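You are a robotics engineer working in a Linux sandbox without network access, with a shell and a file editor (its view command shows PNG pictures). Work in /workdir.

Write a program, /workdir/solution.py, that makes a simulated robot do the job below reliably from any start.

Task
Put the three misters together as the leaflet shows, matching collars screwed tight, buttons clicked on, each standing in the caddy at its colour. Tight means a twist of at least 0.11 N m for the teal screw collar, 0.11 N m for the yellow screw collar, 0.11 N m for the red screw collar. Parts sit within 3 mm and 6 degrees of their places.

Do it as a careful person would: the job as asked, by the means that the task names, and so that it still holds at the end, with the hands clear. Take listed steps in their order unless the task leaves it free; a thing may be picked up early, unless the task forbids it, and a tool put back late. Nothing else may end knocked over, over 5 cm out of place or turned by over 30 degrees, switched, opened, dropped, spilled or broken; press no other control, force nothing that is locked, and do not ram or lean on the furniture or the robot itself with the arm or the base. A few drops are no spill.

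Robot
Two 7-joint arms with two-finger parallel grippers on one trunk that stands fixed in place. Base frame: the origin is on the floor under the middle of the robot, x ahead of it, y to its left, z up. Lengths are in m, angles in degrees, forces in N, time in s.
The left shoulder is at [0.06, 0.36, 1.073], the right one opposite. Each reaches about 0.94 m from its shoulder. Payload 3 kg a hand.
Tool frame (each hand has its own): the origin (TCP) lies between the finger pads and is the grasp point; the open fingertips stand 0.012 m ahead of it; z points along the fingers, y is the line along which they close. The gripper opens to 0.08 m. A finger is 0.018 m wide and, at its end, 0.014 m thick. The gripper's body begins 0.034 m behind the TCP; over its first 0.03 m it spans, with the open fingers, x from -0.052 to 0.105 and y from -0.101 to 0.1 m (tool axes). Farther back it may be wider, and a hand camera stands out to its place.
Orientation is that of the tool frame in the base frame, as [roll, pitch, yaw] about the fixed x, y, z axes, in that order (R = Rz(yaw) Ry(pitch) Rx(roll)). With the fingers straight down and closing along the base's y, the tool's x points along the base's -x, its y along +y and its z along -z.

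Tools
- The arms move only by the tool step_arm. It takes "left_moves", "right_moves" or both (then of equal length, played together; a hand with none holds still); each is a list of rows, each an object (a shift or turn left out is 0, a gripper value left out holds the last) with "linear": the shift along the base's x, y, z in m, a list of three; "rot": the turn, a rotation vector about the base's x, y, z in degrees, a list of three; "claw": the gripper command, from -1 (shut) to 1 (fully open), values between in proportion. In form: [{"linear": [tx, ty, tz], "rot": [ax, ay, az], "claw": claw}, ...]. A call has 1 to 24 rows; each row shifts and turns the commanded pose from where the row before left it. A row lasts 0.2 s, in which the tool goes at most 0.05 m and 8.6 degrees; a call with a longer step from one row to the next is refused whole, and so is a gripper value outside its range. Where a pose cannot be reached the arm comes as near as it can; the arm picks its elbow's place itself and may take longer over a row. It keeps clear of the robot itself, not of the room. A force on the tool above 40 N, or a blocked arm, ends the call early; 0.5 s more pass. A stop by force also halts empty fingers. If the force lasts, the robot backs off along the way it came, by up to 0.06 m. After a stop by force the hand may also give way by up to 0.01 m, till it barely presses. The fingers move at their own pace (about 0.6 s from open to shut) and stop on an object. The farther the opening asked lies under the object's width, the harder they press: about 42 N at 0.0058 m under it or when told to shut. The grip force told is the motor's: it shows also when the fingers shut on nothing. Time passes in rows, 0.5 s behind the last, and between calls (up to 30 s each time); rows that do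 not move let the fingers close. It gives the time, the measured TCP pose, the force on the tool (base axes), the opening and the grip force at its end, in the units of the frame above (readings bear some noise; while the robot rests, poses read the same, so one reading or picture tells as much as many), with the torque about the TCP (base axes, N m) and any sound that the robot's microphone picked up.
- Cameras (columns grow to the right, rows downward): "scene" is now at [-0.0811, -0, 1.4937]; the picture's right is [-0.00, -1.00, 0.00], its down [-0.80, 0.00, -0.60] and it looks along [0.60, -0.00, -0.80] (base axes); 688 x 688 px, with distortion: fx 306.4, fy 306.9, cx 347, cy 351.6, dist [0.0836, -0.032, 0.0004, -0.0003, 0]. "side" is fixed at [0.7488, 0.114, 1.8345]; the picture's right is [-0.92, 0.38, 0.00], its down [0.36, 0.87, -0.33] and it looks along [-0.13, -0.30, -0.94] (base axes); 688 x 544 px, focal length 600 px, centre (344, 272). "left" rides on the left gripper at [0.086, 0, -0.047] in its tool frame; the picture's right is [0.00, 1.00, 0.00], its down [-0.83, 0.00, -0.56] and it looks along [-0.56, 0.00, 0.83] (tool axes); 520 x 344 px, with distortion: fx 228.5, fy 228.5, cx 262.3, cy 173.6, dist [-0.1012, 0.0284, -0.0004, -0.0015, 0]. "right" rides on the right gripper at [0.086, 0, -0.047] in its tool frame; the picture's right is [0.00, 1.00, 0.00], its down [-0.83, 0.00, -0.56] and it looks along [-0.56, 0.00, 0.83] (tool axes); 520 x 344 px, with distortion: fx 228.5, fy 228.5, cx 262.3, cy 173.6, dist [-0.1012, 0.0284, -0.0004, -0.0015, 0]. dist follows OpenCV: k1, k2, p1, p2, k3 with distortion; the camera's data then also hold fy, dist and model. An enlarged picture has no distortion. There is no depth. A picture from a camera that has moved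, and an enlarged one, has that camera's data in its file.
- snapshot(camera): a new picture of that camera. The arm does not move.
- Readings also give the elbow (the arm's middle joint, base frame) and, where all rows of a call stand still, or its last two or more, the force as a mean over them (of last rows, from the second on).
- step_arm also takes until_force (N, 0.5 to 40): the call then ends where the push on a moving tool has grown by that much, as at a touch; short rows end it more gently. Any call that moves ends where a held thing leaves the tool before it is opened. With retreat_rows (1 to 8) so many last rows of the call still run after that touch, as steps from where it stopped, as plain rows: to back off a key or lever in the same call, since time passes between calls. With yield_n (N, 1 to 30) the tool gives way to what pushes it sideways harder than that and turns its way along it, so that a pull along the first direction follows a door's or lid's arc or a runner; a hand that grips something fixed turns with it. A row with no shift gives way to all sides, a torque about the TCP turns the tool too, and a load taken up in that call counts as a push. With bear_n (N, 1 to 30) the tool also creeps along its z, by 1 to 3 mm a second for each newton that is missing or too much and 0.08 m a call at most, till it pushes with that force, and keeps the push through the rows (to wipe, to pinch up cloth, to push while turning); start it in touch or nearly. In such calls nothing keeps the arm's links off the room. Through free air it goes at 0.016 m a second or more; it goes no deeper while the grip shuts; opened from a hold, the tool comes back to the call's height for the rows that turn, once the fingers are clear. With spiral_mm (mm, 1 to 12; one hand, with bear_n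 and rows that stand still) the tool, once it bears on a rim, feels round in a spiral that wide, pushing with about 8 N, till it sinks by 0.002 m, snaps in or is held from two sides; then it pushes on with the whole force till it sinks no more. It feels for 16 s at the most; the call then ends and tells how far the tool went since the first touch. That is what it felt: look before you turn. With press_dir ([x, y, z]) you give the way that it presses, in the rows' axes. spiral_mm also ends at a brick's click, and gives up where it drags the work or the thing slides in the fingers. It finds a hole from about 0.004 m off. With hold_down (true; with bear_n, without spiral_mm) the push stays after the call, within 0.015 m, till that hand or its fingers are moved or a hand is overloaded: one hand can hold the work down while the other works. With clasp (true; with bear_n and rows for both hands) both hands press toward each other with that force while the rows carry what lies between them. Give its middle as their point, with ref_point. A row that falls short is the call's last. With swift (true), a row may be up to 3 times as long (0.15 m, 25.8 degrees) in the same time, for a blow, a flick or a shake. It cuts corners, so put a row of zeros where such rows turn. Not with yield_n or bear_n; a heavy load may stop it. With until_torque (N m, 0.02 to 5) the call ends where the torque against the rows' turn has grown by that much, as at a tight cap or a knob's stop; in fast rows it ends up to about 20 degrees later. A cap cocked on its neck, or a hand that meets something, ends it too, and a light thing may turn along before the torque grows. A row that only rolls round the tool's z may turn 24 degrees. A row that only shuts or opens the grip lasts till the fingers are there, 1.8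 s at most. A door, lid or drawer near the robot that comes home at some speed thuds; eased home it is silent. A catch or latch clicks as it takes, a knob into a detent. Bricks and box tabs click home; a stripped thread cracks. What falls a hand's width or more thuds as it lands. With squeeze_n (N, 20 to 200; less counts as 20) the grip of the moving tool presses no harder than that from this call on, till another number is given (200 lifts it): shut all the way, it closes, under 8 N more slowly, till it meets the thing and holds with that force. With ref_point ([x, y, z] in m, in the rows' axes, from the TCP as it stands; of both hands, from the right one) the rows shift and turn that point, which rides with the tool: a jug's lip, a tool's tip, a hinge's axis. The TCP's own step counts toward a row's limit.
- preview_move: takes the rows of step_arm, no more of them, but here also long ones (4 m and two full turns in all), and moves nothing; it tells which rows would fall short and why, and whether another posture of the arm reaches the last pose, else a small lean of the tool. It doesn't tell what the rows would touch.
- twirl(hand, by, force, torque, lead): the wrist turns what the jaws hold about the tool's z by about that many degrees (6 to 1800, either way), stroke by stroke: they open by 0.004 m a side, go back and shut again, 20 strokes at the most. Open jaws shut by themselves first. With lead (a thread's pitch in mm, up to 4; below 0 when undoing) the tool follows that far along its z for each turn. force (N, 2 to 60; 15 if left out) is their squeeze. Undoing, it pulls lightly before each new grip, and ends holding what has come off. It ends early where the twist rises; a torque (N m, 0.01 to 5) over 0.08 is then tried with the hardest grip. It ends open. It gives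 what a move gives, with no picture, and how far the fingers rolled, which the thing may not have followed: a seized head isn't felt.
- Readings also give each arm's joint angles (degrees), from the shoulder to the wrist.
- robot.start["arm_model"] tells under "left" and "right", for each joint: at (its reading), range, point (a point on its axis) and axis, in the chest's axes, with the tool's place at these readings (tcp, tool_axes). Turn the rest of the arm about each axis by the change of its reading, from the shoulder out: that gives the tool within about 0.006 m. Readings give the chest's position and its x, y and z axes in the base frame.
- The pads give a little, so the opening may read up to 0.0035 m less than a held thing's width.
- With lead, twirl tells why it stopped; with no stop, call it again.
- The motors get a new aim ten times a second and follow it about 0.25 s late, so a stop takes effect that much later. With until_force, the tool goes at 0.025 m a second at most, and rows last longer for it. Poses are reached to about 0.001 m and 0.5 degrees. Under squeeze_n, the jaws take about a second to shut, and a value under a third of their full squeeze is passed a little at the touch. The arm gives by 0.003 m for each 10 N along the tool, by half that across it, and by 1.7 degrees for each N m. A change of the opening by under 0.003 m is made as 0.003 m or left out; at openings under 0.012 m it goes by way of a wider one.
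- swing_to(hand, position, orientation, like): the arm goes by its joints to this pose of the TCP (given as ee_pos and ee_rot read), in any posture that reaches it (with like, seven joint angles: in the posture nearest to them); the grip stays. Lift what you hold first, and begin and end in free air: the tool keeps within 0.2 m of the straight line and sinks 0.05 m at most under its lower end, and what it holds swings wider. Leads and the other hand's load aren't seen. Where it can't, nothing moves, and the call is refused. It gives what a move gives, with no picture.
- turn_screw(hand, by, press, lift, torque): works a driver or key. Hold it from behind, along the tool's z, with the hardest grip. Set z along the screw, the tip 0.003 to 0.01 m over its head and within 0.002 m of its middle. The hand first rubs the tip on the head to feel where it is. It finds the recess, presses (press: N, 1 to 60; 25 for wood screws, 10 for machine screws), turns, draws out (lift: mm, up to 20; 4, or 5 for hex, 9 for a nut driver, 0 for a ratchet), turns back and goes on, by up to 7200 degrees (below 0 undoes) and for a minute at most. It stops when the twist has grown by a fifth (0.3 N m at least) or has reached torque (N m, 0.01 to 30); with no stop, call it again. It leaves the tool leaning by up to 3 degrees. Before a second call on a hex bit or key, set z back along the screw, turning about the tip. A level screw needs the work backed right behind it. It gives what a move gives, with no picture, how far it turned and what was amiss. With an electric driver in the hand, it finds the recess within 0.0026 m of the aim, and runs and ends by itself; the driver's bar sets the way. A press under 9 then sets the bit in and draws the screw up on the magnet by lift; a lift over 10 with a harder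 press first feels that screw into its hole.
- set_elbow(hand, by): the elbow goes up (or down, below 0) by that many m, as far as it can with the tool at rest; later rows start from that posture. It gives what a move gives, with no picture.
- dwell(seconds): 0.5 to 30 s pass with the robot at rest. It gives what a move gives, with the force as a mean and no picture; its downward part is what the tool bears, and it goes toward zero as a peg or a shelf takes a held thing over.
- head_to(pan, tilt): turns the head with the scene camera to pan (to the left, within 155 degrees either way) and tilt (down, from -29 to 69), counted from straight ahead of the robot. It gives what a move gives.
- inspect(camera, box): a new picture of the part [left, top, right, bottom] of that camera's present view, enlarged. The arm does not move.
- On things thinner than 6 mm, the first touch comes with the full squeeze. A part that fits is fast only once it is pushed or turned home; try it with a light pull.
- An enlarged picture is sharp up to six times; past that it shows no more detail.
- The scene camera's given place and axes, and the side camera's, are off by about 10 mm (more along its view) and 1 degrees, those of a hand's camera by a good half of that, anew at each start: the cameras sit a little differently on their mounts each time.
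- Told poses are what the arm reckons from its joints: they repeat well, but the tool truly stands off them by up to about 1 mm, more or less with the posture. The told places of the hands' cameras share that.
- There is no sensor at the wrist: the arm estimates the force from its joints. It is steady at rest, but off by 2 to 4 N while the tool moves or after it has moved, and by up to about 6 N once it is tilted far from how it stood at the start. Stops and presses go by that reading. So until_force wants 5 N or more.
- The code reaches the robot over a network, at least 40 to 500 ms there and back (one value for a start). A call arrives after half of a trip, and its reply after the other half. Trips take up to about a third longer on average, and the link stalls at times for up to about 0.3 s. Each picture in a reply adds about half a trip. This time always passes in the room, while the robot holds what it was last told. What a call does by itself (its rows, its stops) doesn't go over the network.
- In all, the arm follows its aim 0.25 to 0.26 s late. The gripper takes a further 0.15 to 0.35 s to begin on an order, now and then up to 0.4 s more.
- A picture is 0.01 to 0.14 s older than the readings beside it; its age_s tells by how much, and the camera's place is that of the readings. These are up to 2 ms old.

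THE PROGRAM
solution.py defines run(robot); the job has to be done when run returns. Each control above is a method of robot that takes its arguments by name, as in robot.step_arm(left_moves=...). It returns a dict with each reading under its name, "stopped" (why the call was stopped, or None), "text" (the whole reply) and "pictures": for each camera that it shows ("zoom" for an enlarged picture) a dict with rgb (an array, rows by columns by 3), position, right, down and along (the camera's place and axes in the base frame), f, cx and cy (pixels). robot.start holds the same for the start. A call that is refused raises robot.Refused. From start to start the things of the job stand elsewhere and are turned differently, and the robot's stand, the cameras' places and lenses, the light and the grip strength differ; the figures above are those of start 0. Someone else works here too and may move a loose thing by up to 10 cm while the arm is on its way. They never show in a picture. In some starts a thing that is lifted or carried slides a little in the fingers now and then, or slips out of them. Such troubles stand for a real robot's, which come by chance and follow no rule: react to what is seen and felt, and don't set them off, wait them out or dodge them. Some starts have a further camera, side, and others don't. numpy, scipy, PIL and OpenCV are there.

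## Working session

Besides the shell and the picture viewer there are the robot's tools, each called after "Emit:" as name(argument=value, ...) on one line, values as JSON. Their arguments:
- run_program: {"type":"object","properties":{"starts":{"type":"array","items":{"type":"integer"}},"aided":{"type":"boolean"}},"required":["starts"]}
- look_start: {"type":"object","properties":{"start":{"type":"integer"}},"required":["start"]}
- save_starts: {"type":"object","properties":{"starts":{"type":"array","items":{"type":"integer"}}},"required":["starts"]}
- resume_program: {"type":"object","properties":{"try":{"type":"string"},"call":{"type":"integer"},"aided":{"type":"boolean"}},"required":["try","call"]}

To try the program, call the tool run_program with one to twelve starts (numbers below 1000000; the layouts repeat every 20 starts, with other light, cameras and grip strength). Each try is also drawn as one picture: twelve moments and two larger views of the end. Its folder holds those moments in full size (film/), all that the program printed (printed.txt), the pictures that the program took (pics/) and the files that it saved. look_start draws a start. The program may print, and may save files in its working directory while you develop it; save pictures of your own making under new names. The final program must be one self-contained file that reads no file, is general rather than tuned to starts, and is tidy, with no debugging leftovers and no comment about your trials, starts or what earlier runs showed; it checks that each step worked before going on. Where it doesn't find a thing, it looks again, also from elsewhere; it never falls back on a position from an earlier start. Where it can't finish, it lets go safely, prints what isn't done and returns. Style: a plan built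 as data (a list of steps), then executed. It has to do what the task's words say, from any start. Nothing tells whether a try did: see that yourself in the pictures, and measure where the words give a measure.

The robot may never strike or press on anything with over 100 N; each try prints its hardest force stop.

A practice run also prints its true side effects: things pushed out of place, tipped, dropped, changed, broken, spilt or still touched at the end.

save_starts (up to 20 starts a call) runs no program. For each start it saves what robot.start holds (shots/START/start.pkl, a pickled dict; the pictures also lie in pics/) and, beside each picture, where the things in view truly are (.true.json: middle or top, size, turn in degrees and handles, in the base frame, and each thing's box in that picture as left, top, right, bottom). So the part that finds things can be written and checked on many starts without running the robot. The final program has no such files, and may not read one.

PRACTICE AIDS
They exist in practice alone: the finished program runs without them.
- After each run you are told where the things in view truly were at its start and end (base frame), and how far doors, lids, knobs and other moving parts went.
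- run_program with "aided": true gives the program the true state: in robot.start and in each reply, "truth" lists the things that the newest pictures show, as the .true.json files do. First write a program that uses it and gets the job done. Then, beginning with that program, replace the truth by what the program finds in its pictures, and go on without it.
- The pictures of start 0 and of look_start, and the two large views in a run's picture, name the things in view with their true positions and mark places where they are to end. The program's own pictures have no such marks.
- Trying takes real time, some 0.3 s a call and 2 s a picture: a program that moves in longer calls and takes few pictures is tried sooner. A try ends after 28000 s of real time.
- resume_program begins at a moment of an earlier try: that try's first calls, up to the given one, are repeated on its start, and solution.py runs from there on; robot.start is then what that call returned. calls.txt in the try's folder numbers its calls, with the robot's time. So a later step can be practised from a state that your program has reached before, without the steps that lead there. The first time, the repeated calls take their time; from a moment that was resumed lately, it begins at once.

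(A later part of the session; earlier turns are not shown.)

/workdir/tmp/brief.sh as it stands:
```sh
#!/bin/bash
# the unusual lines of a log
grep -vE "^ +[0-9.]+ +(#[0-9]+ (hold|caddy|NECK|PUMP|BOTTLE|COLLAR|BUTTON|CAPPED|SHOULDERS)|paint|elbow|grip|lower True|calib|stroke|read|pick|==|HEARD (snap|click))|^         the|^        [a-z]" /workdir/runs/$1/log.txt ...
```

Emit:
run_program(starts=[62,65,67,69,77,78,72,70,68,76,61,63], aided=true)

```text
start 62: the program ran to its end; ended at 141 s after 115 calls; force stops 0; side effects: none; picture: runs/030_start62/film.png
truly, at the start (base frame, m): wooden caddy middle [0.612, -0.029, 0.816], turned -39.0 degrees; teal mister bottle middle [0.68, -0.184, 0.849], turned -49.0 degrees; spray pump middle [0.45, 0.035, 0.867], turned -41.0 degrees; yellow mister bottle middle [0.76, -0.088, 0.849], turned -61.0 degrees; spray pump middle [0.479, 0.069, 0.867], turned -41.0 degrees; red mister bottle middle [0.491, -0.093, 0.849], turned -147.0 degrees; spray pump middle [0.509, 0.103, 0.867], turned -41.0 degrees; teal screw collar middle [0.794, -0.157, 0.808], turned -122.0 degrees; spray button middle [0.41, -0.054, 0.807], turned 20.0 degrees; yellow screw collar middle [0.707, -0.242, 0.808], turned -104.0 degrees; spray button middle [0.581, -0.137, 0.807], turned -22.0 degrees; red screw collar middle [0.756, -0.209, 0.808], turned -34.0 degrees; spray button middle [0.459, -0.041, 0.807], turned -19.0 degrees; pail's wire loop middle [0.645, 0.281, 0.898], turned to -0.0 degrees (shut 0.0, open 85.0); drying stand middle [0.479, 0.069, 0.85], turned 49.0 degrees; wide wash brush middle [0.672, 0.396, 0.901], turned -55.0 degrees
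truly, at the end (base frame, m): wooden caddy middle [0.612, -0.029, 0.816], turned -39.0 degrees; teal mister bottle middle [0.68, -0.184, 0.849], turned -49.0 degrees; spray pump middle [0.45, 0.035, 0.867], turned -41.0 degrees; yellow mister bottle middle [0.76, -0.088, 0.849], turned -61.0 degrees; spray pump middle [0.479, 0.069, 0.867], turned -41.0 degrees; red mister bottle middle [0.491, -0.093, 0.849], turned -147.0 degrees; spray pump middle [0.509, 0.103, 0.867], turned -41.0 degrees; teal screw collar middle [0.794, -0.157, 0.808], turned -122.0 degrees; spray button middle [0.41, -0.054, 0.807], turned 20.0 degrees; yellow screw collar middle [0.707, -0.242, 0.808], turned -104.0 degrees; spray button middle [0.581, -0.137, 0.807], turned -22.0 degrees; red screw collar middle [0.756, -0.209, 0.808], turned -34.0 degrees; spray button middle [0.459, -0.041, 0.807], turned -19.0 degrees
truly, parts that move: pail's wire loop turns from 0 (shut) to 85 (open) degrees: -0 at the start, -0 to -0 on the way, -0 at the end

start 65: the program ran to its end; ended at 2457 s after 1331 calls; force stops 0; side effects: none; picture: runs/030_start65/film.png
truly, at the start (base frame, m): wooden caddy middle [0.644, 0.025, 0.816], turned -50.0 degrees; teal mister bottle middle [0.724, -0.111, 0.849], turned -87.0 degrees; spray pump middle [0.513, 0.109, 0.867], turned -44.0 degrees; yellow mister bottle middle [0.525, -0.009, 0.849], turned 112.0 degrees; spray pump middle [0.544, 0.142, 0.867], turned -44.0 degrees; red mister bottle middle [0.59, -0.068, 0.849], turned -3.0 degrees; spray pump middle [0.575, 0.174, 0.867], turned -44.0 degrees; teal screw collar middle [0.781, -0.072, 0.808], turned -10.0 degrees; spray button middle [0.456, 0.041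, 0.807], turned 77.0 degrees; yellow screw collar middle [0.689, -0.243, 0.808], turned -27.0 degrees; spray button middle [0.566, -0.137, 0.807], turned -37.0 degrees; red screw collar middle [0.784, -0.143, 0.808], turned -57.0 degrees; spray button middle [0.635, -0.115, 0.807], turned 28.0 degrees; pail's wire loop middle [0.68, 0.316, 0.898], turned to -0.0 degrees (shut 0.0, open 85.0); drying stand middle [0.544, 0.142, 0.85], turned 46.0 degrees; wide wash brush middle [0.708, 0.431, 0.901], turned -55.0 degrees
truly, at the end (base frame, m): wooden caddy middle [0.644, 0.025, 0.816], turned -50.0 degrees; teal mister bottle middle [0.609, 0.08, 0.857], turned -84.0 degrees; spray pump middle [0.609, 0.079, 0.874], turned -140.0 degrees; yellow mister bottle middle [0.651, 0.03, 0.857], turned 26.0 degrees; spray pump middle [0.651, 0.03, 0.874], turned -134.0 degrees; red mister bottle middle [0.692, -0.02, 0.857], turned -86.0 degrees; spray pump middle [0.691, -0.02, 0.874], turned -148.0 degrees; teal screw collar middle [0.609, 0.08, 0.903], turned -21.0 degrees; spray button middle [0.583, 0.017, 0.807], turned -15.0 degrees; yellow screw collar middle [0.651, 0.03, 0.903], turned -27.0 degrees; spray button middle [0.609, 0.079, 0.931], turned -22.0 degrees; red screw collar middle [0.692, -0.02, 0.903], turned 59.0 degrees; spray button middle [0.651, 0.03, 0.931], turned 35.0 degrees
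truly, parts that move: pail's wire loop turns from 0 (shut) to 85 (open) degrees: -0 at the start, -0 to -0 on the way, -0 at the end

start 67: the program ran to its end; ended at 1382 s after 861 calls; force stops 0; side effects: none; picture: runs/030_start67/film.png
truly, at the start (base frame, m): wooden caddy middle [0.558, 0.023, 0.816], turned -56.0 degrees; teal mister bottle middle [0.718, -0.245, 0.849], turned 45.0 degrees; spray pump middle [0.407, 0.087, 0.867], turned -42.0 degrees; yellow mister bottle middle [0.444, -0.095, 0.849], turned 86.0 degrees; spray pump middle [0.437, 0.12, 0.867], turned -42.0 degrees; red mister bottle middle [0.619, -0.137, 0.849], turned 88.0 degrees; spray pump middle [0.468, 0.154, 0.867], turned -42.0 degrees; teal screw collar middle [0.766, -0.182, 0.808], turned -54.0 degrees; spray button middle [0.463, -0.017, 0.807], turned -106.0 degrees; yellow screw collar middle [0.662, -0.285, 0.808], turned -88.0 degrees; spray button middle [0.505, -0.114, 0.807], turned -166.0 degrees; red screw collar middle [0.723, -0.079, 0.808], turned 108.0 degrees; spray button middle [0.593, -0.191, 0.807], turned 12.0 degrees; pail's wire loop middle [0.61, 0.316, 0.898], turned to -0.0 degrees (shut 0.0, open 85.0); drying stand middle [0.437, 0.12, 0.85], turned 48.0 degrees; wide wash brush middle [0.637, 0.431, 0.901], turned -55.0 degrees
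truly, at the end (base frame, m): wooden caddy middle [0.558, 0.023, 0.816], turned -56.0 degrees; teal mister bottle middle [0.529, 0.082, 0.857], turned 20.0 degrees; spray pump middle [0.529, 0.081, 0.874], turned -138.0 degrees; yellow mister bottle middle [0.564, 0.028, 0.857], turned 5.0 degrees; spray pump middle [0.564, 0.029, 0.874], turned -147.0 degrees; red mister bottle middle [0.602, -0.026, 0.857], turned 15.0 degrees; spray pump middle [0.602, -0.026, 0.874], turned -151.0 degrees; teal screw collar middle [0.529, 0.082, 0.903], turned 113.0 degrees; spray button middle [0.602, -0.026, 0.931], turned -104.0 degrees; yellow screw collar middle [0.564, 0.028, 0.903], turned 7.0 degrees; spray button middle [0.529, 0.081, 0.931], turned -153.0 degrees; red screw collar middle [0.602, -0.026, 0.903], turned 125.0 degrees; spray button middle [0.564, 0.029, 0.931], turned 32.0 degrees
truly, parts that move: pail's wire loop turns from 0 (shut) to 85 (open) degrees: -0 at the start, -0 to -0 on the way, -0 at the end

start 69: the program ran to its end; ended at 1138 s after 808 calls; force stops 0; side effects: none; picture: runs/030_start69/film.png
truly, at the start (base frame, m): wooden caddy middle [0.57, 0.071, 0.816], turned 29.0 degrees; teal mister bottle middle [0.619, -0.134, 0.849], turned -76.0 degrees; spray pump middle [0.4, 0.084, 0.867], turned -49.0 degrees; yellow mister bottle middle [0.455, -0.042, 0.849], turned 123.0 degrees; spray pump middle [0.434, 0.114, 0.867], turned -49.0 degrees; red mister bottle middle [0.521, -0.165, 0.849], turned -62.0 degrees; spray pump middle [0.468, 0.143, 0.867], turned -49.0 degrees; teal screw collar middle [0.716, -0.023, 0.808], turned 130.0 degrees; spray button middle [0.349, 0.014, 0.807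], turned -67.0 degrees; yellow screw collar middle [0.655, -0.067, 0.808], turned -64.0 degrees; spray button middle [0.501, -0.081, 0.807], turned -77.0 degrees; red screw collar middle [0.661, -0.256, 0.808], turned -39.0 degrees; spray button middle [0.551, -0.109, 0.807], turned -19.0 degrees; pail's wire loop middle [0.61, 0.316, 0.898], turned to -0.0 degrees (shut 0.0, open 85.0); wide wash brush middle [0.637, 0.431, 0.901], turned -55.0 degrees; black flat brush middle [0.656, 0.445, 0.902], turned -48.0 degrees
truly, at the end (base frame, m): wooden caddy middle [0.571, 0.071, 0.816], turned 29.0 degrees; teal mister bottle middle [0.51, 0.046, 0.857], turned -159.0 degrees; spray pump middle [0.511, 0.046, 0.874], turned -133.0 degrees; yellow mister bottle middle [0.567, 0.077, 0.857], turned 53.0 degrees; spray pump middle [0.568, 0.077, 0.874], turned -133.0 degrees; red mister bottle middle [0.624, 0.109, 0.857], turned -123.0 degrees; spray pump middle [0.624, 0.109, 0.874], turned -131.0 degrees; teal screw collar middle [0.51, 0.046, 0.903], turned 176.0 degrees; spray button middle [0.624, 0.109, 0.931], turned -29.0 degrees; yellow screw collar middle [0.567, 0.077, 0.903], turned -6.0 degrees; spray button middle [0.568, 0.077, 0.931], turned -68.0 degrees; red screw collar middle [0.624, 0.109, 0.903], turned 64.0 degrees; spray button middle [0.511, 0.046, 0.931], turned -4.0 degrees
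truly, parts that move: pail's wire loop turns from 0 (shut) to 85 (open) degrees: -0 at the start, -0 to -0 on the way, -0 at the end

start 77: the program ran to its end; ended at 1523 s after 1089 calls; force stops 0; side effects: none; picture: runs/030_start77/film.png
truly, at the start (base frame, m): wooden caddy middle [0.615, -0.007, 0.816], turned -34.0 degrees; teal mister bottle middle [0.53, -0.119, 0.849], turned -55.0 degrees; spray pump middle [0.451, 0.046, 0.867], turned -45.0 degrees; yellow mister bottle middle [0.763, -0.117, 0.849], turned 4.0 degrees; spray pump middle [0.483, 0.078, 0.867], turned -45.0 degrees; red mister bottle middle [0.675, -0.32, 0.849], turned -86.0 degrees; spray pump middle [0.515, 0.11, 0.867], turned -45.0 degrees; teal screw collar middle [0.808, -0.182, 0.808], turned -39.0 degrees; spray button middle [0.496, -0.023, 0.807], turned -30.0 degrees; yellow screw collar middle [0.77, -0.229, 0.808], turned 134.0 degrees; spray button middle [0.586, -0.172, 0.807], turned 88.0 degrees; red screw collar middle [0.678, -0.194, 0.808], turned -86.0 degrees; spray button middle [0.607, -0.132, 0.807], turned 16.0 degrees; pail's wire loop middle [0.645, 0.281, 0.898], turned to -0.0 degrees (shut 0.0, open 85.0); wide wash brush middle [0.672, 0.396, 0.901], turned -55.0 degrees; black flat brush middle [0.691, 0.41, 0.902], turned -48.0 degrees
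truly, at the end (base frame, m): wooden caddy middle [0.615, -0.007, 0.816], turned -35.0 degrees; teal mister bottle middle [0.566, 0.036, 0.857], turned -128.0 degrees; spray pump middle [0.566, 0.036, 0.874], turned -140.0 degrees; yellow mister bottle middle [0.62, -0.001, 0.857], turned -79.0 degrees; spray pump middle [0.62, -0.002, 0.874], turned -145.0 degrees; red mister bottle middle [0.674, -0.038, 0.857], turned -139.0 degrees; spray pump middle [0.675, -0.038, 0.874], turned -145.0 degrees; teal screw collar middle [0.566, 0.036, 0.903], turned 167.0 degrees; spray button middle [0.675, -0.038, 0.931], turned -41.0 degrees; yellow screw collar middle [0.62, -0.001, 0.903], turned -177.0 degrees; spray button middle [0.566, 0.036, 0.931], turned 106.0 degrees; red screw collar middle [0.674, -0.038, 0.903], turned -3.0 degrees; spray button middle [0.62, -0.002, 0.931], turned 28.0 degrees
truly, parts that move: pail's wire loop turns from 0 (shut) to 85 (open) degrees: -0 at the start, -0 to -0 on the way, -0 at the end

start 78: the program ran to its end; ended at 1216 s after 894 calls; force stops 0; side effects: none; picture: runs/030_start78/film.png
truly, at the start (base frame, m): wooden caddy middle [0.55, 0.02, 0.816], turned -44.0 degrees; teal mister bottle middle [0.604, -0.249, 0.849], turned -129.0 degrees; spray pump middle [0.421, 0.103, 0.867], turned -45.0 degrees; yellow mister bottle middle [0.731, -0.072, 0.849], turned 58.0 degrees; spray pump middle [0.453, 0.134, 0.867], turned -45.0 degrees; red mister bottle middle [0.66, 0.025, 0.849], turned -35.0 degrees; spray pump middle [0.484, 0.166, 0.867], turned -45.0 degrees; teal screw collar middle [0.786, -0.109, 0.808], turned 0.0 degrees; spray button middle [0.396, -0.046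, 0.807], turned 126.0 degrees; yellow screw collar middle [0.705, -0.143, 0.808], turned 134.0 degrees; spray button middle [0.68, -0.039, 0.807], turned -169.0 degrees; red screw collar middle [0.679, -0.2, 0.808], turned 61.0 degrees; spray button middle [0.447, -0.084, 0.807], turned 31.0 degrees; pail's wire loop middle [0.61, 0.316, 0.898], turned to -0.0 degrees (shut 0.0, open 85.0); wide wash brush middle [0.637, 0.431, 0.901], turned -55.0 degrees; black flat brush middle [0.656, 0.445, 0.902], turned -48.0 degrees
truly, at the end (base frame, m): wooden caddy middle [0.55, 0.02, 0.816], turned -44.0 degrees; teal mister bottle middle [0.508, 0.07, 0.857], turned -179.0 degrees; spray pump middle [0.508, 0.071, 0.874], turned -134.0 degrees; yellow mister bottle middle [0.557, 0.026, 0.857], turned -7.0 degrees; spray pump middle [0.557, 0.026, 0.874], turned -139.0 degrees; red mister bottle middle [0.603, -0.02, 0.857], turned -120.0 degrees; spray pump middle [0.602, -0.02, 0.874], turned -148.0 degrees; teal screw collar middle [0.508, 0.07, 0.903], turned -151.0 degrees; spray button middle [0.557, 0.026, 0.931], turned 112.0 degrees; yellow screw collar middle [0.557, 0.026, 0.903], turned -58.0 degrees; spray button middle [0.602, -0.02, 0.931], turned 168.0 degrees; red screw collar middle [0.603, -0.02, 0.903], turned -127.0 degrees; spray button middle [0.508, 0.071, 0.931], turned -101.0 degrees
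truly, parts that move: pail's wire loop turns from 0 (shut) to 85 (open) degrees: -0 at the start, -0 to -0 on the way, -0 at the end

start 72: the program ran to its end; ended at 1204 s after 825 calls; force stops 0; side effects: none; picture: runs/030_start72/film.png
truly, at the start (base frame, m): wooden caddy middle [0.527, -0.078, 0.816], turned -59.0 degrees; teal mister bottle middle [0.493, -0.219, 0.849], turned -37.0 degrees; spray pump middle [0.385, -0.004, 0.867], turned -45.0 degrees; yellow mister bottle middle [0.67, -0.177, 0.849], turned 38.0 degrees; spray pump middle [0.417, 0.028, 0.867], turned -45.0 degrees; red mister bottle middle [0.541, -0.284, 0.849], turned -176.0 degrees; spray pump middle [0.449, 0.06, 0.867], turned -45.0 degrees; teal screw collar middle [0.649, -0.245, 0.808], turned -118.0 degrees; spray button middle [0.422, -0.203, 0.807], turned -65.0 degrees; yellow screw collar middle [0.629, -0.343, 0.808], turned 45.0 degrees; spray button middle [0.462, -0.154, 0.807], turned 42.0 degrees; red screw collar middle [0.711, -0.228, 0.808], turned 38.0 degrees; spray button middle [0.465, -0.261, 0.807], turned 106.0 degrees; pail's wire loop middle [0.574, 0.21, 0.898], turned to -0.0 degrees (shut 0.0, open 85.0); drying stand middle [0.417, 0.028, 0.85], turned 45.0 degrees; wide wash brush middle [0.602, 0.325, 0.901], turned -55.0 degrees
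truly, at the end (base frame, m): wooden caddy middle [0.527, -0.077, 0.816], turned -59.0 degrees; teal mister bottle middle [0.501, -0.017, 0.857], turned -106.0 degrees; spray pump middle [0.501, -0.016, 0.874], turned -133.0 degrees; yellow mister bottle middle [0.535, -0.073, 0.857], turned -18.0 degrees; spray pump middle [0.535, -0.073, 0.874], turned -129.0 degrees; red mister bottle middle [0.568, -0.129, 0.857], turned 114.0 degrees; spray pump middle [0.568, -0.129, 0.874], turned -148.0 degrees; teal screw collar middle [0.501, -0.017, 0.903], turned 37.0 degrees; spray button middle [0.501, -0.016, 0.931], turned -50.0 degrees; yellow screw collar middle [0.535, -0.073, 0.903], turned -179.0 degrees; spray button middle [0.568, -0.129, 0.931], turned 60.0 degrees; red screw collar middle [0.568, -0.129, 0.903], turned -156.0 degrees; spray button middle [0.535, -0.073, 0.931], turned 124.0 degrees
truly, parts that move: pail's wire loop turns from 0 (shut) to 85 (open) degrees: -0 at the start, -0 to -0 on the way, -0 at the end

start 70: the program ran to its end; ended at 1379 s after 888 calls; force stops 0; side effects: none; picture: runs/030_start70/film.png
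truly, at the start (base frame, m): wooden caddy middle [0.618, 0.019, 0.816], turned 125.0 degrees; teal mister bottle middle [0.53, -0.071, 0.849], turned 139.0 degrees; spray pump middle [0.421, 0.109, 0.867], turned -48.0 degrees; yellow mister bottle middle [0.56, -0.134, 0.849], turned -170.0 degrees; spray pump middle [0.454, 0.139, 0.867], turned -48.0 degrees; red mister bottle middle [0.359, 0.044, 0.849], turned -23.0 degrees; spray pump middle [0.487, 0.17, 0.867], turned -48.0 degrees; teal screw collar middle [0.777, -0.125, 0.808], turned 128.0 degrees; spray button middle [0.457, -0.109, 0.807], turned -19.0 degrees; yellow screw collar middle [0.637, -0.249, 0.808], turned 151.0 degrees; spray button middle [0.656, -0.137, 0.807], turned 124.0 degrees; red screw collar middle [0.617, -0.175, 0.808], turned -31.0 degrees; spray button middle [0.578, -0.2, 0.807], turned 77.0 degrees; pail's wire loop middle [0.61, 0.316, 0.898], turned to -0.0 degrees (shut 0.0, open 85.0); drying stand middle [0.454, 0.139, 0.85], turned 42.0 degrees; wide wash brush middle [0.637, 0.431, 0.901], turned -55.0 degrees
truly, at the end (base frame, m): wooden caddy middle [0.619, 0.019, 0.816], turned 125.0 degrees; teal mister bottle middle [0.65, -0.039, 0.857], turned 62.0 degrees; spray pump middle [0.649, -0.039, 0.874], turned -122.0 degrees; yellow mister bottle middle [0.612, 0.015, 0.857], turned 112.0 degrees; spray pump middle [0.612, 0.016, 0.874], turned -131.0 degrees; red mister bottle middle [0.576, 0.068, 0.857], turned -95.0 degrees; spray pump middle [0.575, 0.068, 0.874], turned -141.0 degrees; teal screw collar middle [0.65, -0.039, 0.903], turned 122.0 degrees; spray button middle [0.649, -0.039, 0.931], turned -37.0 degrees; yellow screw collar middle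 [0.612, 0.015, 0.903], turned -86.0 degrees; spray button middle [0.575, 0.068, 0.931], turned 151.0 degrees; red screw collar middle [0.576, 0.068, 0.903], turned 40.0 degrees; spray button middle [0.612, 0.016, 0.931], turned 90.0 degrees
truly, parts that move: pail's wire loop turns from 0 (shut) to 85 (open) degrees: -0 at the start, -0 to -0 on the way, -0 at the end

start 68: the program ran to its end; ended at 1539 s after 1030 calls; force stops 0; side effects: none; picture: runs/030_start68/film.png
truly, at the start (base frame, m): wooden caddy middle [0.732, 0.035, 0.816], turned -37.0 degrees; teal mister bottle middle [0.852, -0.067, 0.849], turned -45.0 degrees; spray pump middle [0.57, 0.102, 0.867], turned -49.0 degrees; yellow mister bottle middle [0.717, -0.102, 0.849], turned 61.0 degrees; spray pump middle [0.604, 0.131, 0.867], turned -49.0 degrees; red mister bottle middle [0.587, -0.026, 0.849], turned -27.0 degrees; spray pump middle [0.638, 0.161, 0.867], turned -49.0 degrees; teal screw collar middle [0.922, -0.103, 0.808], turned -77.0 degrees; spray button middle [0.558, -0.072, 0.807], turned 168.0 degrees; yellow screw collar middle [0.825, -0.124, 0.808], turned 111.0 degrees; spray button middle [0.665, -0.027, 0.807], turned 83.0 degrees; red screw collar middle [0.781, -0.242, 0.808], turned -102.0 degrees; spray button middle [0.754, -0.138, 0.807], turned -128.0 degrees; pail's wire loop middle [0.751, 0.316, 0.898], turned to -0.0 degrees (shut 0.0, open 85.0); drying stand middle [0.604, 0.131, 0.85], turned 41.0 degrees; wide wash brush middle [0.778, 0.431, 0.901], turned -55.0 degrees
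truly, at the end (base frame, m): wooden caddy middle [0.731, 0.035, 0.816], turned -38.0 degrees; teal mister bottle middle [0.685, 0.082, 0.857], turned -71.0 degrees; spray pump middle [0.686, 0.082, 0.874], turned -119.0 degrees; yellow mister bottle middle [0.736, 0.041, 0.857], turned -38.0 degrees; spray pump middle [0.736, 0.041, 0.874], turned -152.0 degrees; red mister bottle middle [0.788, 0.002, 0.857], turned 165.0 degrees; spray pump middle [0.788, 0.001, 0.874], turned -153.0 degrees; teal screw collar middle [0.685, 0.082, 0.903], turned -115.0 degrees; spray button middle [0.686, 0.082, 0.931], turned 174.0 degrees; yellow screw collar middle [0.736, 0.041, 0.903], turned 13.0 degrees; spray button middle [0.788, 0.001, 0.931], turned 51.0 degrees; red screw collar middle [0.788, 0.002, 0.903], turned 124.0 degrees; spray button middle [0.736, 0.041, 0.931], turned -145.0 degrees
truly, parts that move: pail's wire loop turns from 0 (shut) to 85 (open) degrees: -0 at the start, -0 to -0 on the way, -0 at the end

start 76: the program ran to its end; ended at 1148 s after 871 calls; force stops 0; side effects: none; picture: runs/030_start76/film.png
truly, at the start (base frame, m): wooden caddy middle [0.531, -0.078, 0.816], turned -44.0 degrees; teal mister bottle middle [0.483, -0.213, 0.849], turned 63.0 degrees; spray pump middle [0.383, -0.013, 0.867], turned -43.0 degrees; yellow mister bottle middle [0.655, -0.162, 0.849], turned -98.0 degrees; spray pump middle [0.413, 0.02, 0.867], turned -43.0 degrees; red mister bottle middle [0.521, -0.266, 0.849], turned 144.0 degrees; spray pump middle [0.444, 0.053, 0.867], turned -43.0 degrees; teal screw collar middle [0.727, -0.211, 0.808], turned -30.0 degrees; spray button middle [0.366, -0.128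, 0.807], turned -145.0 degrees; yellow screw collar middle [0.62, -0.267, 0.808], turned -76.0 degrees; spray button middle [0.49, -0.145, 0.807], turned 143.0 degrees; red screw collar middle [0.708, -0.301, 0.808], turned -42.0 degrees; spray button middle [0.59, -0.223, 0.807], turned -8.0 degrees; pail's wire loop middle [0.574, 0.21, 0.898], turned to -0.0 degrees (shut 0.0, open 85.0); wide wash brush middle [0.602, 0.325, 0.901], turned -55.0 degrees; black flat brush middle [0.62, 0.339, 0.902], turned -48.0 degrees
truly, at the end (base frame, m): wooden caddy middle [0.532, -0.078, 0.816], turned -44.0 degrees; teal mister bottle middle [0.49, -0.027, 0.857], turned 10.0 degrees; spray pump middle [0.49, -0.027, 0.874], turned -124.0 degrees; yellow mister bottle middle [0.537, -0.073, 0.857], turned -160.0 degrees; spray pump middle [0.537, -0.073, 0.874], turned -137.0 degrees; red mister bottle middle [0.585, -0.118, 0.857], turned 61.0 degrees; spray pump middle [0.585, -0.118, 0.874], turned -163.0 degrees; teal screw collar middle [0.49, -0.027, 0.903], turned 159.0 degrees; spray button middle [0.537, -0.073, 0.931], turned 169.0 degrees; yellow screw collar middle [0.537, -0.073, 0.903], turned -29.0 degrees; spray button middle [0.585, -0.118, 0.931], turned 151.0 degrees; red screw collar middle [0.585, -0.118, 0.903], turned 116.0 degrees; spray button middle [0.49, -0.027, 0.931], turned 17.0 degrees
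truly, parts that move: pail's wire loop turns from 0 (shut) to 85 (open) degrees: -0 at the start, -0 to -0 on the way, -0 at the end

start 61: the program ran to its end; ended at 1226 s after 820 calls; force stops 0; side effects: none; picture: runs/030_start61/film.png
truly, at the start (base frame, m): wooden caddy middle [0.61, 0.115, 0.816], turned -45.0 degrees; teal mister bottle middle [0.657, -0.151, 0.849], turned 169.0 degrees; spray pump middle [0.456, 0.209, 0.867], turned -45.0 degrees; yellow mister bottle middle [0.757, 0.024, 0.849], turned -70.0 degrees; spray pump middle [0.488, 0.24, 0.867], turned -45.0 degrees; red mister bottle middle [0.609, -0.037, 0.849], turned -164.0 degrees; spray pump middle [0.52, 0.272, 0.867], turned -45.0 degrees; teal screw collar middle [0.803, -0.013, 0.808], turned 33.0 degrees; spray button middle [0.508, 0.114, 0.807], turned 77.0 degrees; yellow screw collar middle [0.716, -0.112, 0.808], turned 87.0 degrees; spray button middle [0.589, 0.036, 0.807], turned 109.0 degrees; red screw collar middle [0.682, -0.013, 0.808], turned 157.0 degrees; spray button middle [0.498, -0.027, 0.807], turned -91.0 degrees; drying stand middle [0.488, 0.24, 0.85], turned 45.0 degrees; pail's wire loop middle [0.645, 0.422, 0.898], turned to -0.0 degrees (shut 0.0, open 85.0); mister leaflet middle [0.939, -0.263, 0.933], turned -43.0 degrees
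truly, at the end (base frame, m): wooden caddy middle [0.607, 0.117, 0.816], turned -45.0 degrees; teal mister bottle middle [0.566, 0.168, 0.857], turned 90.0 degrees; spray pump middle [0.566, 0.168, 0.874], turned -164.0 degrees; yellow mister bottle middle [0.614, 0.123, 0.857], turned -153.0 degrees; spray pump middle [0.613, 0.123, 0.874], turned -150.0 degrees; red mister bottle middle [0.659, 0.077, 0.857], turned 122.0 degrees; spray pump middle [0.66, 0.076, 0.874], turned -146.0 degrees; teal screw collar middle [0.566, 0.168, 0.903], turned 55.0 degrees; spray button middle [0.66, 0.076, 0.931], turned 87.0 degrees; yellow screw collar middle [0.614, 0.123, 0.903], turned 111.0 degrees; spray button middle [0.613, 0.123, 0.931], turned 124.0 degrees; red screw collar middle [0.659, 0.077, 0.903], turned 178.0 degrees; spray button middle [0.566, 0.168, 0.931], turned -70.0 degrees
truly, parts that move: pail's wire loop turns from 0 (shut) to 85 (open) degrees: -0 at the start, -0 to -0 on the way, -0 at the end

start 63: the program ran to its end; ended at 1446 s after 988 calls; force stops 0; side effects: none; picture: runs/030_start63/film.png
truly, at the start (base frame, m): wooden caddy middle [0.577, -0.032, 0.816], turned -51.0 degrees; teal mister bottle middle [0.637, -0.192, 0.849], turned 129.0 degrees; spray pump middle [0.421, 0.032, 0.867], turned -45.0 degrees; yellow mister bottle middle [0.558, -0.173, 0.849], turned -20.0 degrees; spray pump middle [0.453, 0.064, 0.867], turned -45.0 degrees; red mister bottle middle [0.577, -0.259, 0.849], turned -168.0 degrees; spray pump middle [0.484, 0.095, 0.867], turned -45.0 degrees; teal screw collar middle [0.715, -0.15, 0.808], turned -141.0 degrees; spray button middle [0.523, -0.093,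 0.807], turned -7.0 degrees; yellow screw collar middle [0.685, -0.267, 0.808], turned 152.0 degrees; spray button middle [0.457, -0.023, 0.807], turned -28.0 degrees; red screw collar middle [0.75, -0.211, 0.808], turned -92.0 degrees; spray button middle [0.438, -0.134, 0.807], turned 125.0 degrees; pail's wire loop middle [0.61, 0.246, 0.898], turned to -0.0 degrees (shut 0.0, open 85.0); wide wash brush middle [0.637, 0.361, 0.901], turned -55.0 degrees; black flat brush middle [0.656, 0.375, 0.902], turned -48.0 degrees
truly, at the end (base frame, m): wooden caddy middle [0.576, -0.032, 0.816], turned -51.0 degrees; teal mister bottle middle [0.542, 0.023, 0.857], turned 70.0 degrees; spray pump middle [0.542, 0.023, 0.874], turned -136.0 degrees; yellow mister bottle middle [0.582, -0.028, 0.857], turned -79.0 degrees; spray pump middle [0.582, -0.028, 0.874], turned -124.0 degrees; red mister bottle middle [0.624, -0.077, 0.857], turned 129.0 degrees; spray pump middle [0.623, -0.077, 0.874], turned -154.0 degrees; teal screw collar middle [0.542, 0.023, 0.903], turned -104.0 degrees; spray button middle [0.582, -0.028, 0.931], turned -85.0 degrees; yellow screw collar middle [0.582, -0.028, 0.903], turned -58.0 degrees; spray button middle [0.623, -0.077, 0.931], turned 169.0 degrees; red screw collar middle [0.624, -0.077, 0.903], turned 72.0 degrees; spray button middle [0.542, 0.023, 0.931], turned 131.0 degrees
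truly, parts that move: pail's wire loop turns from 0 (shut) to 85 (open) degrees: -0 at the start, -0 to -0 on the way, -0 at the end
```

```bash
cd /workdir; cat runs/030_start62/log.txt | cut -c1-220 | sed 's/  */ /g' | head -70; echo ------; tmp/brief.sh 030_start65 230
```

```text
 0.0 == find the caddy and the parts
find the caddy and the parts: the caddy is not to be seen
 32.0 joints right [ 26 12 2 89 13 104 29] [ 499.6 -60. 1150.1] h -0 t -30
 32.0 joints left [ 0 -45 -17 134 -12 89 -11] [ 349.5 500. 1219.5] h 0 t 0
 34.8 elbow left [ 0 -45 -17 134 -12 89 -11] [ -5 -44 -13 135 -9 88 -15]
 39.5 elbow right [ 14 -25 -17 132 -7 73 -19] [ 14 -25 -17 132 -7 73 -19]
 42.7 elbow right [ 14 -17 -23 124 -7 72 -33] [ 14 -17 -23 124 -7 72 -33]
 61.8 elbow right [ 44 16 -15 88 14 76 84] [ 44 16 -15 88 14 76 84]
find the caddy and the parts: the caddy is not to be seen
 65.4 joints right [ 37 12 -10 89 16 104 28] [ 499.8 -59.7 1150.3] h -2 t -30
 65.4 joints left [ -5 -44 -13 135 -9 88 -14] [ 349.5 500. 1219.5] h 0 t 0
 72.0 elbow right [ 29 -29 -29 132 -14 74 -16] [ 20 -27 -22 132 -10 73 -20]
 75.3 elbow right [ 19 -18 -28 124 -9 72 -30] [ 19 -18 -28 124 -9 72 -30]
 79.0 elbow right [ 22 -15 -18 121 -4 73 -6] [ 22 -15 -18 121 -4 73 -6]
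 83.3 elbow right [ 26 5 -16 99 -5 82 -47] [ 26 5 -16 99 -5 82 -47]
 92.5 elbow right [ 42 25 -16 74 12 89 29] [ 42 25 -16 74 12 89 29]
 97.0 elbow right [ 48 17 -20 87 16 77 82] [ 48 17 -20 87 16 77 82]
find the caddy and the parts: the caddy is not to be seen
 100.5 joints right [ 41 13 -14 88 16 105 25] [ 500.5 -60.5 1149.9] h 2 t -30
 100.5 joints left [ -5 -44 -13 135 -9 88 -14] [ 349.5 500. 1219.5] h 0 t 0
 106.9 elbow right [ 32 -29 -31 131 -15 74 -13] [ 22 -27 -23 132 -11 73 -17]
 110.2 elbow right [ 21 -19 -30 124 -9 72 -26] [ 21 -19 -30 124 -9 72 -26]
 113.8 elbow right [ 26 -15 -21 121 -6 73 -16] [ 26 -15 -21 121 -6 73 -16]
 118.1 elbow right [ 30 4 -20 101 -6 80 -56] [ 30 4 -20 101 -6 80 -56]
 127.3 elbow right [ 43 26 -19 72 12 91 22] [ 43 26 -19 72 12 91 22]
 131.9 elbow right [ 53 18 -26 87 18 77 80] [ 53 18 -26 87 18 77 80]
find the caddy and the parts: the caddy is not to be seen
 135.2 joints right [ 46 12 -20 89 18 105 27] [ 500.8 -60.3 1150. ] h -2 t -30
 135.2 joints left [ -5 -44 -13 135 -9 88 -15] [ 349.4 500. 1219.3] h 0 t 0
 137.8 elbow right [ 46 12 -20 89 18 105 27] [ 46 12 -20 89 18 105 27]
Not done: find the caddy and the parts
Not done: stand the teal bottle in the caddy
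Not done: stand the yellow bottle in the caddy
Not done: stand the red bottle in the caddy
Not done: put a pump into the teal bottle
Not done: put a pump into the yellow bottle
Not done: put a pump into the red bottle
Not done: start the teal collar on its thread
Not done: screw the teal collar down
Not done: twist the teal collar tight
Not done: start the yellow collar on its thread
Not done: screw the yellow collar down
Not done: twist the yellow collar tight
Not done: start the red collar on its thread
Not done: screw the red collar down
Not done: twist the red collar tight
Not done: click a button onto the teal mister
Not done: click a button onto the yellow mister
Not done: click a button onto the red mister
 141.0 end
------
 691.4 twist [ 8 31 42] rel 69 rel 62 hand -15
 941.8 twist [27 15 20] rel -47 rel -53 hand -15
 1198.2 twist [30 3 11 42] rel 153 rel 144 hand -20
 1315.4 STOP step_arm stopped in row 4 (right hand): the held thing left the tool; the commanded pose is now the measured one
 1315.4 HEARD thud
click a button onto the yellow mister: the right arm was stopped: stopped in row 4 (right hand): the held thing left the tool; the commanded pose is now the measured one
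 1315.4 joints right [ 22 24 13 106 -7 49 -39] [584.6 -1.8 930.1] h 79 t -0
 1315.4 joints left [ -9 -43 -10 134 -7 88 -16] [ 350.8 499.7 1220.5] h 0 t -0
 1315.4 LOST the yellow mister's button [584.6 -1.8 930.1] [0.0, 80.1]
 1388.2 LOST the yellow mister's button [584.6 -1.8 930.1] [80.1, 80.1]
 1425.4 #103-107 fallen 0.84 guess [544.9 -33.9 807.6] mid [545.8 -34.7 807.9] lean 93 bearing 74 ('spray button', [0.545, -0.035, 0.808], 88)
 1425.4 rescue right 20.7 open 27 at 11 grip [547. -30.7 815.3] h 74 t 2 lean 93 end None
 1425.4 rescue left 21.9 open 27 at 11 grip [547. -30.7 816.5] h -106 t -12 lean -93 end None
 1462.8 LOST the yellow mister's button [536.2 -16.5 831.5] [14.7, 80.1]
 1540.3 LOST the yellow mister's button [536.2 -16.5 831.5] [79.8, 80.1]
 1577.6 #121-125 fallen 0.86 guess [535.1 -17. 807.7] mid [536.3 -17.1 808.3] lean 87 bearing -111 ('spray button', [0.536, -0.018, 0.808], 86)
 1577.6 rescue right 11.9 open 27 at 17 grip [533. -25.7 817.7] h 69 t 27 lean -87 end (array([535., -20., 800.]), 'h 221 t -45')
 1577.6 rescue left 10.8 open 27 at 19 grip [532.6 -26.9 817.5] h -111 t -47 lean 87 end (array([535., -20., 800.]), 'h 66 t 30')
 1625.0 LOST the yellow mister's button [532.2 -27. 852.3] [79.8, 14.3]
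 1708.2 LOST the yellow mister's button [532.2 -27. 852.3] [79.8, 80.1]
 1745.6 #139-143 fallen 0.89 guess [533.9 -21. 807.4] mid [534.5 -20.5 808.4] lean 1 bearing 82 ('spray button', [0.534, -0.022, 0.807], 0)
 1840.5 STOP step_arm stopped in row 7 (left hand): the held thing left the tool; the commanded pose is now the measured one
 1840.5 HEARD thud
click a button onto the red mister: the left arm was stopped: stopped in row 7 (left hand): the held thing left the tool; the commanded pose is now the measured one
 1840.5 joints right [-17 -43 -5 135 -3 87 -21] [ 349. -499.5 1220.6] h 0 t 0
 1840.5 joints left [ 26 21 7 110 11 38 -51] [600.8 -9.1 950.3] h -76 t 14
 1840.5 LOST the red mister's button [600.8 -9.1 950.3] [79.8, 0.0]
 1918.3 LOST the red mister's button [600.8 -9.1 950.3] [79.8, 79.8]
 1954.2 #161-165 fallen 0.02 guess [589.9 64.5 833. ] mid [582.6 59.9 827.9] lean 24 bearing -94 ('spray button', [0.583, 0.017, 0.807], 180)
 1990.5 #166-170 fallen 0.00 guess [691.3 -19.8 931.6] mid [696.7 -18.7 908.1] lean 73 bearing 7 ('spray button', [0.651, 0.03, 0.931], 0)
 2029.0 #171-175 fallen 0.76 guess [583.1 17.2 810.3] mid [583.4 17.1 807.9] lean 178 bearing 17 ('spray button', [0.583, 0.017, 0.807], 180)
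 2029.0 rescue right inf open 27 at -0 grip [583.5 17.2 815.8] h 231 t -50 lean 180 end None
 2029.0 rescue left inf open 27 at -0 grip [583.5 17.2 815.8] h 72 t -50 lean 180 end None
click a button onto the red mister: no hand has room to take the red mister's button where it has fallen
 2029.0 joints right [ -5 -44 -13 134 -9 88 -15] [ 350.7 -499.4 1220.1] h 0 t -0
 2029.0 joints left [ 45 24 -24 73 18 115 16] [ 539.3 60.6 1150.4] h -7 t -32
 2122.4 LOST the red mister's button [583.2 17.1 815.5] [79.8, 79.8]
 2158.8 #189-193 fallen 0.03 guess [590.2 65.9 830.9] mid [582.4 59.6 827.1] lean 17 bearing -85 ('spray button', [0.583, 0.017, 0.807], 180)
 2194.7 #194-198 fallen 0.00 guess [691.3 -19.8 931.6] mid [691.4 -23.8 908.9] lean 40 bearing -99 ('spray button', [0.651, 0.03, 0.931], 0)
 2238.1 #199-203 fallen 0.84 guess [582.3 16.5 809.6] mid [583.4 17.1 808.2] lean 178 bearing 7 ('spray button', [0.583, 0.017, 0.807], 180)
 2238.1 rescue right inf open 27 at -0 grip [583.5 17.1 815.8] h 231 t -50 lean 180 end None
 2238.1 rescue left inf open 27 at -0 grip [583.5 17.1 815.8] h 72 t -50 lean 180 end None
click a button onto the red mister: no hand has room to take the red mister's button where it has fallen
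 2238.1 joints right [ -5 -44 -13 135 -9 88 -15] [ 350.4 -499.7 1219.1] h 0 t -0
 2238.1 joints left [ 50 25 -31 73 20 115 14] [ 539.8 61. 1149.1] h -8 t -32
 2336.3 LOST the red mister's button [583.2 17. 815.8] [79.8, 79.8]
 2371.3 #217-221 fallen 0.01 guess [590.7 65.3 831.2] mid [582. 60.2 827.4] lean 24 bearing -81 ('spray button', [0.583, 0.017, 0.807], 180)
 2404.4 #222-226 fallen 0.02 guess [691.3 -19.8 931.6] mid [697.8 -18.8 905. ] lean 94 bearing 6 ('spray button', [0.651, 0.03, 0.931], 0)
 2440.4 #227-231 fallen 0.73 guess [582.7 16.3 810.6] mid [583.7 17.3 807.7] lean 178 bearing 75 ('spray button', [0.583, 0.017, 0.807], 180)
 2440.4 rescue right inf open 27 at -1 grip [583.7 17.4 815.8] h 231 t -50 lean 180 end None
 2440.4 rescue left inf open 27 at -1 grip [583.7 17.4 815.8] h 72 t -50 lean 180 end None
click a button onto the red mister: no hand has room to take the red mister's button where it has fallen
 2440.4 joints right [ -5 -44 -13 134 -9 88 -15] [ 350.1 -499.9 1220.5] h 0 t 0
 2440.4 joints left [ 38 22 -14 74 16 113 21] [ 539.9 60.4 1149.9] h -4 t -32
Not done: click a button onto the red mister
 2457.2 end
```

```bash
cd /workdir; for s in 67 69 77 78 72 70 68 76 61 63; do echo "--- $s"; tmp/brief.sh 030_start$s 170; done
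```

```text
--- 67
find the caddy and the parts: the caddy is not to be seen
 35.8 joints right [ 26 12 2 89 14 104 29] [ 499.9 -59.7 1150.5] h -0 t -30
 35.8 joints left [ -2 -44 -15 134 -10 88 -13] [ 351.2 499.7 1220.2] h 0 t 0
 728.1 twist [24 38] rel 99 rel 92 hand -11
 972.5 twist [19 11 28] rel 7 rel 3 hand -15
 1194.8 twist [24 42] rel 118 rel 110 hand -10
All three misters are put together and stand in the caddy.
 1381.6 end
--- 69
 555.6 twist [24 40] rel -17 rel -25 hand -10
 749.9 twist [25 25] rel -53 rel -59 hand -10
 826.8 lower False h 234 [1.2 0.3 7. ] [ 1. -1.2 1.6]
 847.0 lower False h 184 [-0.5 -0.1 8.3] [ 1.2 -0.1 0.3]
 979.0 twist [29 28] rel -168 rel -173 hand -10
All three misters are put together and stand in the caddy.
 1138.1 end
--- 77
 322.8 lower False h 72 [ 1.2 1.8 -4.5] [-0.8 -1.1 15.4]
 344.1 lower False h 22 [ 1.4 0.6 -4.3] [ 0.5 -0.7 8.4]
 598.0 twist [36 36] rel -58 rel -66 hand -10
 651.7 STOP step_arm stopped in row 3 (right hand): the held thing left the tool; the commanded pose is now the measured one
start the yellow collar on its thread: the right arm was stopped: stopped in row 3 (right hand): the held thing left the tool; the commanded pose is now the measured one
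 651.7 joints right [ 32 11 -2 126 -7 38 58] [556.3 -91.4 936. ] h -23 t 7
 651.7 joints left [ -5 -44 -13 135 -9 88 -15] [ 350.2 498.5 1219.8] h -0 t 0
 651.7 LOST the yellow mister's collar [556.3 -91.4 936. ] [0.0, 79.8]
 707.9 LOST the yellow mister's collar [556.3 -91.4 936. ] [80.2, 79.8]
 749.6 #84-91 fallen 0.81 guess [551.1 -59. 816.8] mid [551. -59. 814.6] lean 90 bearing 87 ('yellow screw collar', [0.551, -0.059, 0.815], 90)
 749.6 rescue right 22.7 open 40 at 8 grip [550.9 -59.7 817.7] h 87 t 30 lean 90 end None
 749.6 rescue left 21.8 open 40 at 12 grip [551.1 -55.7 817.8] h -93 t -35 lean -90 end None
 801.1 LOST the yellow mister's collar [ 472. -110.3 832.9] [80.2, 28.1]
 864.0 LOST the yellow mister's collar [ 472. -110.3 832.9] [80.2, 80.2]
 903.5 #105-112 fallen 0.81 guess [ 475.4 -114.4 815.6] mid [ 475.6 -114.2 814.7] lean 90 bearing 175 ('yellow screw collar', [0.475, -0.114, 0.815], 90)
 903.5 rescue right 10.3 open 40 at 18 grip [ 466.1 -113.3 820.6] h 175 t -50 lean 90 end (array([ 505., -125., 800.]), 'h 113 t 30')
 903.5 rescue left 11.2 open 40 at 17 grip [ 467.4 -113.4 817.8] h -5 t 30 lean -90 end (array([ 505., -125., 800.]), 'h -102 t -45')
 944.9 LOST the yellow mister's collar [ 507.3 -127. 852.2] [28.1, 80.2]
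 1008.6 LOST the yellow mister's collar [ 507.3 -127. 852.2] [80.2, 80.2]
 1048.5 #126-133 fallen 0.89 guess [ 506.4 -125.7 810.9] mid [ 506.9 -124.4 808.4] lean 0 bearing 68 ('yellow screw collar', [0.507, -0.124, 0.808], 0)
 1206.6 twist [ 9 28 29] rel -93 rel -98 hand -15
 1385.8 twist [21 11 31] rel 139 rel 135 hand -15
All three misters are put together and stand in the caddy.
 1523.2 end
--- 78
 582.0 twist [37 45] rel 34 rel 28 hand -10
 774.9 twist [15 42 40] rel -43 rel -51 hand -15
 950.4 twist [28 32] rel -1 rel -7 hand -10
 991.0 LOST the teal mister's button [447.5 -85. 800. ] [27.0, 79.9]
click a button onto the teal mister: the teal mister's button is not where it was seen
 991.0 joints right [ 33 10 1 142 0 28 -44] [447.6 -85.1 860.5] h 80 t -0
 991.0 joints left [ 127 45 -162 134 12 89 -40] [ 350.2 499.7 1220.6] h -0 t 0
 1056.8 LOST the teal mister's button [447.5 -85. 800. ] [79.9, 79.9]
 1092.9 #99-103 fallen 0.70 guess [487.4 -21.5 808.4] mid [487.5 -21.3 809.3] lean 1 bearing 34 ('spray button', [0.487, -0.022, 0.807], 0)
All three misters are put together and stand in the caddy.
 1215.5 end
--- 72
 605.2 twist [19 9 30] rel 148 rel 142 hand -15
 826.6 twist [16 6 36 51] rel -154 rel -161 hand -20
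 1041.8 twist [21 16 30] rel 95 rel 90 hand -15
All three misters are put together and stand in the caddy.
 1203.8 end
--- 70
 644.8 twist [ 3 8 38 38] rel 66 rel 60 hand -20
 849.4 twist [ 2 23 32] rel 165 rel 162 hand -15
 1079.2 twist [ 2 16 28 26] rel 139 rel 134 hand -20
 1123.6 LOST the teal mister's button [ 457.5 -110. 800. ] [26.9, 79.5]
click a button onto the teal mister: the teal mister's button is not where it was seen
 1123.6 joints right [ 21 9 10 143 -4 27 -41] [ 457.8 -109.6 860.4] h 77 t -0
 1123.6 joints left [ -5 -44 -13 134 -9 88 -15] [ 350.7 499.7 1220. ] h -0 t -0
 1186.9 LOST the teal mister's button [ 457.5 -110. 800. ] [80.0, 79.5]
 1220.5 #100-104 fallen 0.86 guess [448.8 -43.7 807.1] mid [450. -43.4 807.9] lean 0 bearing 75 ('spray button', [0.449, -0.043, 0.807], 0)
All three misters are put together and stand in the caddy.
 1379.3 end
--- 68
 643.0 twist [24 6 36] rel -41 rel -45 hand -15
 685.8 LOST the yellow mister's collar [ 822.5 -122.5 800. ] [39.6, 79.6]
start the yellow collar on its thread: the yellow mister's collar is not where it was seen
 685.8 joints right [ 12 54 5 68 5 45 -41] [ 822.3 -122.2 861.6] h 53 t 14
 685.8 joints left [-12 -43 -9 135 -6 88 -18] [ 349.3 499.9 1220.1] h 0 t -0
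 749.7 LOST the yellow mister's collar [ 822.5 -122.5 800. ] [79.6, 79.6]
 798.5 #82-89 fallen 0.86 guess [752.5 -82.5 810. ] mid [753.1 -82.4 808.8] lean 0 bearing 49 ('yellow screw collar', [0.754, -0.082, 0.808], 0)
 1014.5 twist [26 38] rel 59 rel 51 hand -10
 1375.1 twist [23 26] rel -34 rel -41 hand -10
All three misters are put together and stand in the caddy.
 1538.4 end
--- 76
 562.1 twist [24 5 18 4 32] rel 156 rel 149 hand -25
 762.8 twist [13 14 32 38] rel 136 rel 130 hand -20
 997.6 twist [14 12 1 51 52] rel 63 rel 55 hand -25
All three misters are put together and stand in the caddy.
 1147.8 end
--- 61
 652.8 twist [24 44] rel -28 rel -36 hand -10
 867.3 twist [30 41] rel -88 rel -96 hand -10
 1050.9 twist [28 32] rel 61 rel 56 hand -10
All three misters are put together and stand in the caddy.
 1226.2 end
--- 63
 444.4 lower False h 71 [ 2.2 2. -4.2] [-2.3 2.5 22.2]
 468.7 lower False h 121 [ 1. 1.8 -4.2] [-2.2 2.2 12.2]
 584.2 LOST the teal mister's collar [ 715. -150. 800.] [40.1, 80.0]
start the teal collar on its thread: the teal mister's collar is not where it was seen
 584.2 joints right [ 20 38 -2 94 2 47 -76] [ 714.8 -151.6 860.1] h 93 t -0
 584.2 joints left [ 5 -46 -20 134 -14 90 -9] [ 351. 498.8 1220.3] h -0 t -0
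 648.1 LOST the teal mister's collar [ 715. -150. 800.] [80.0, 80.0]
 694.8 #78-85 fallen 0.92 guess [ 636.4 -204.6 809.8] mid [ 636.9 -203. 808.3] lean 0 bearing 140 ('teal screw collar', [0.637, -0.203, 0.808], 0)
 869.8 twist [32 48] rel -169 rel -174 hand -10
 1073.2 twist [16 6 26 42] rel 28 rel 21 hand -20
 1281.0 twist [24 26] rel -53 rel -58 hand -10
All three misters are put together and stand in the caddy.
 1446.3 end
```

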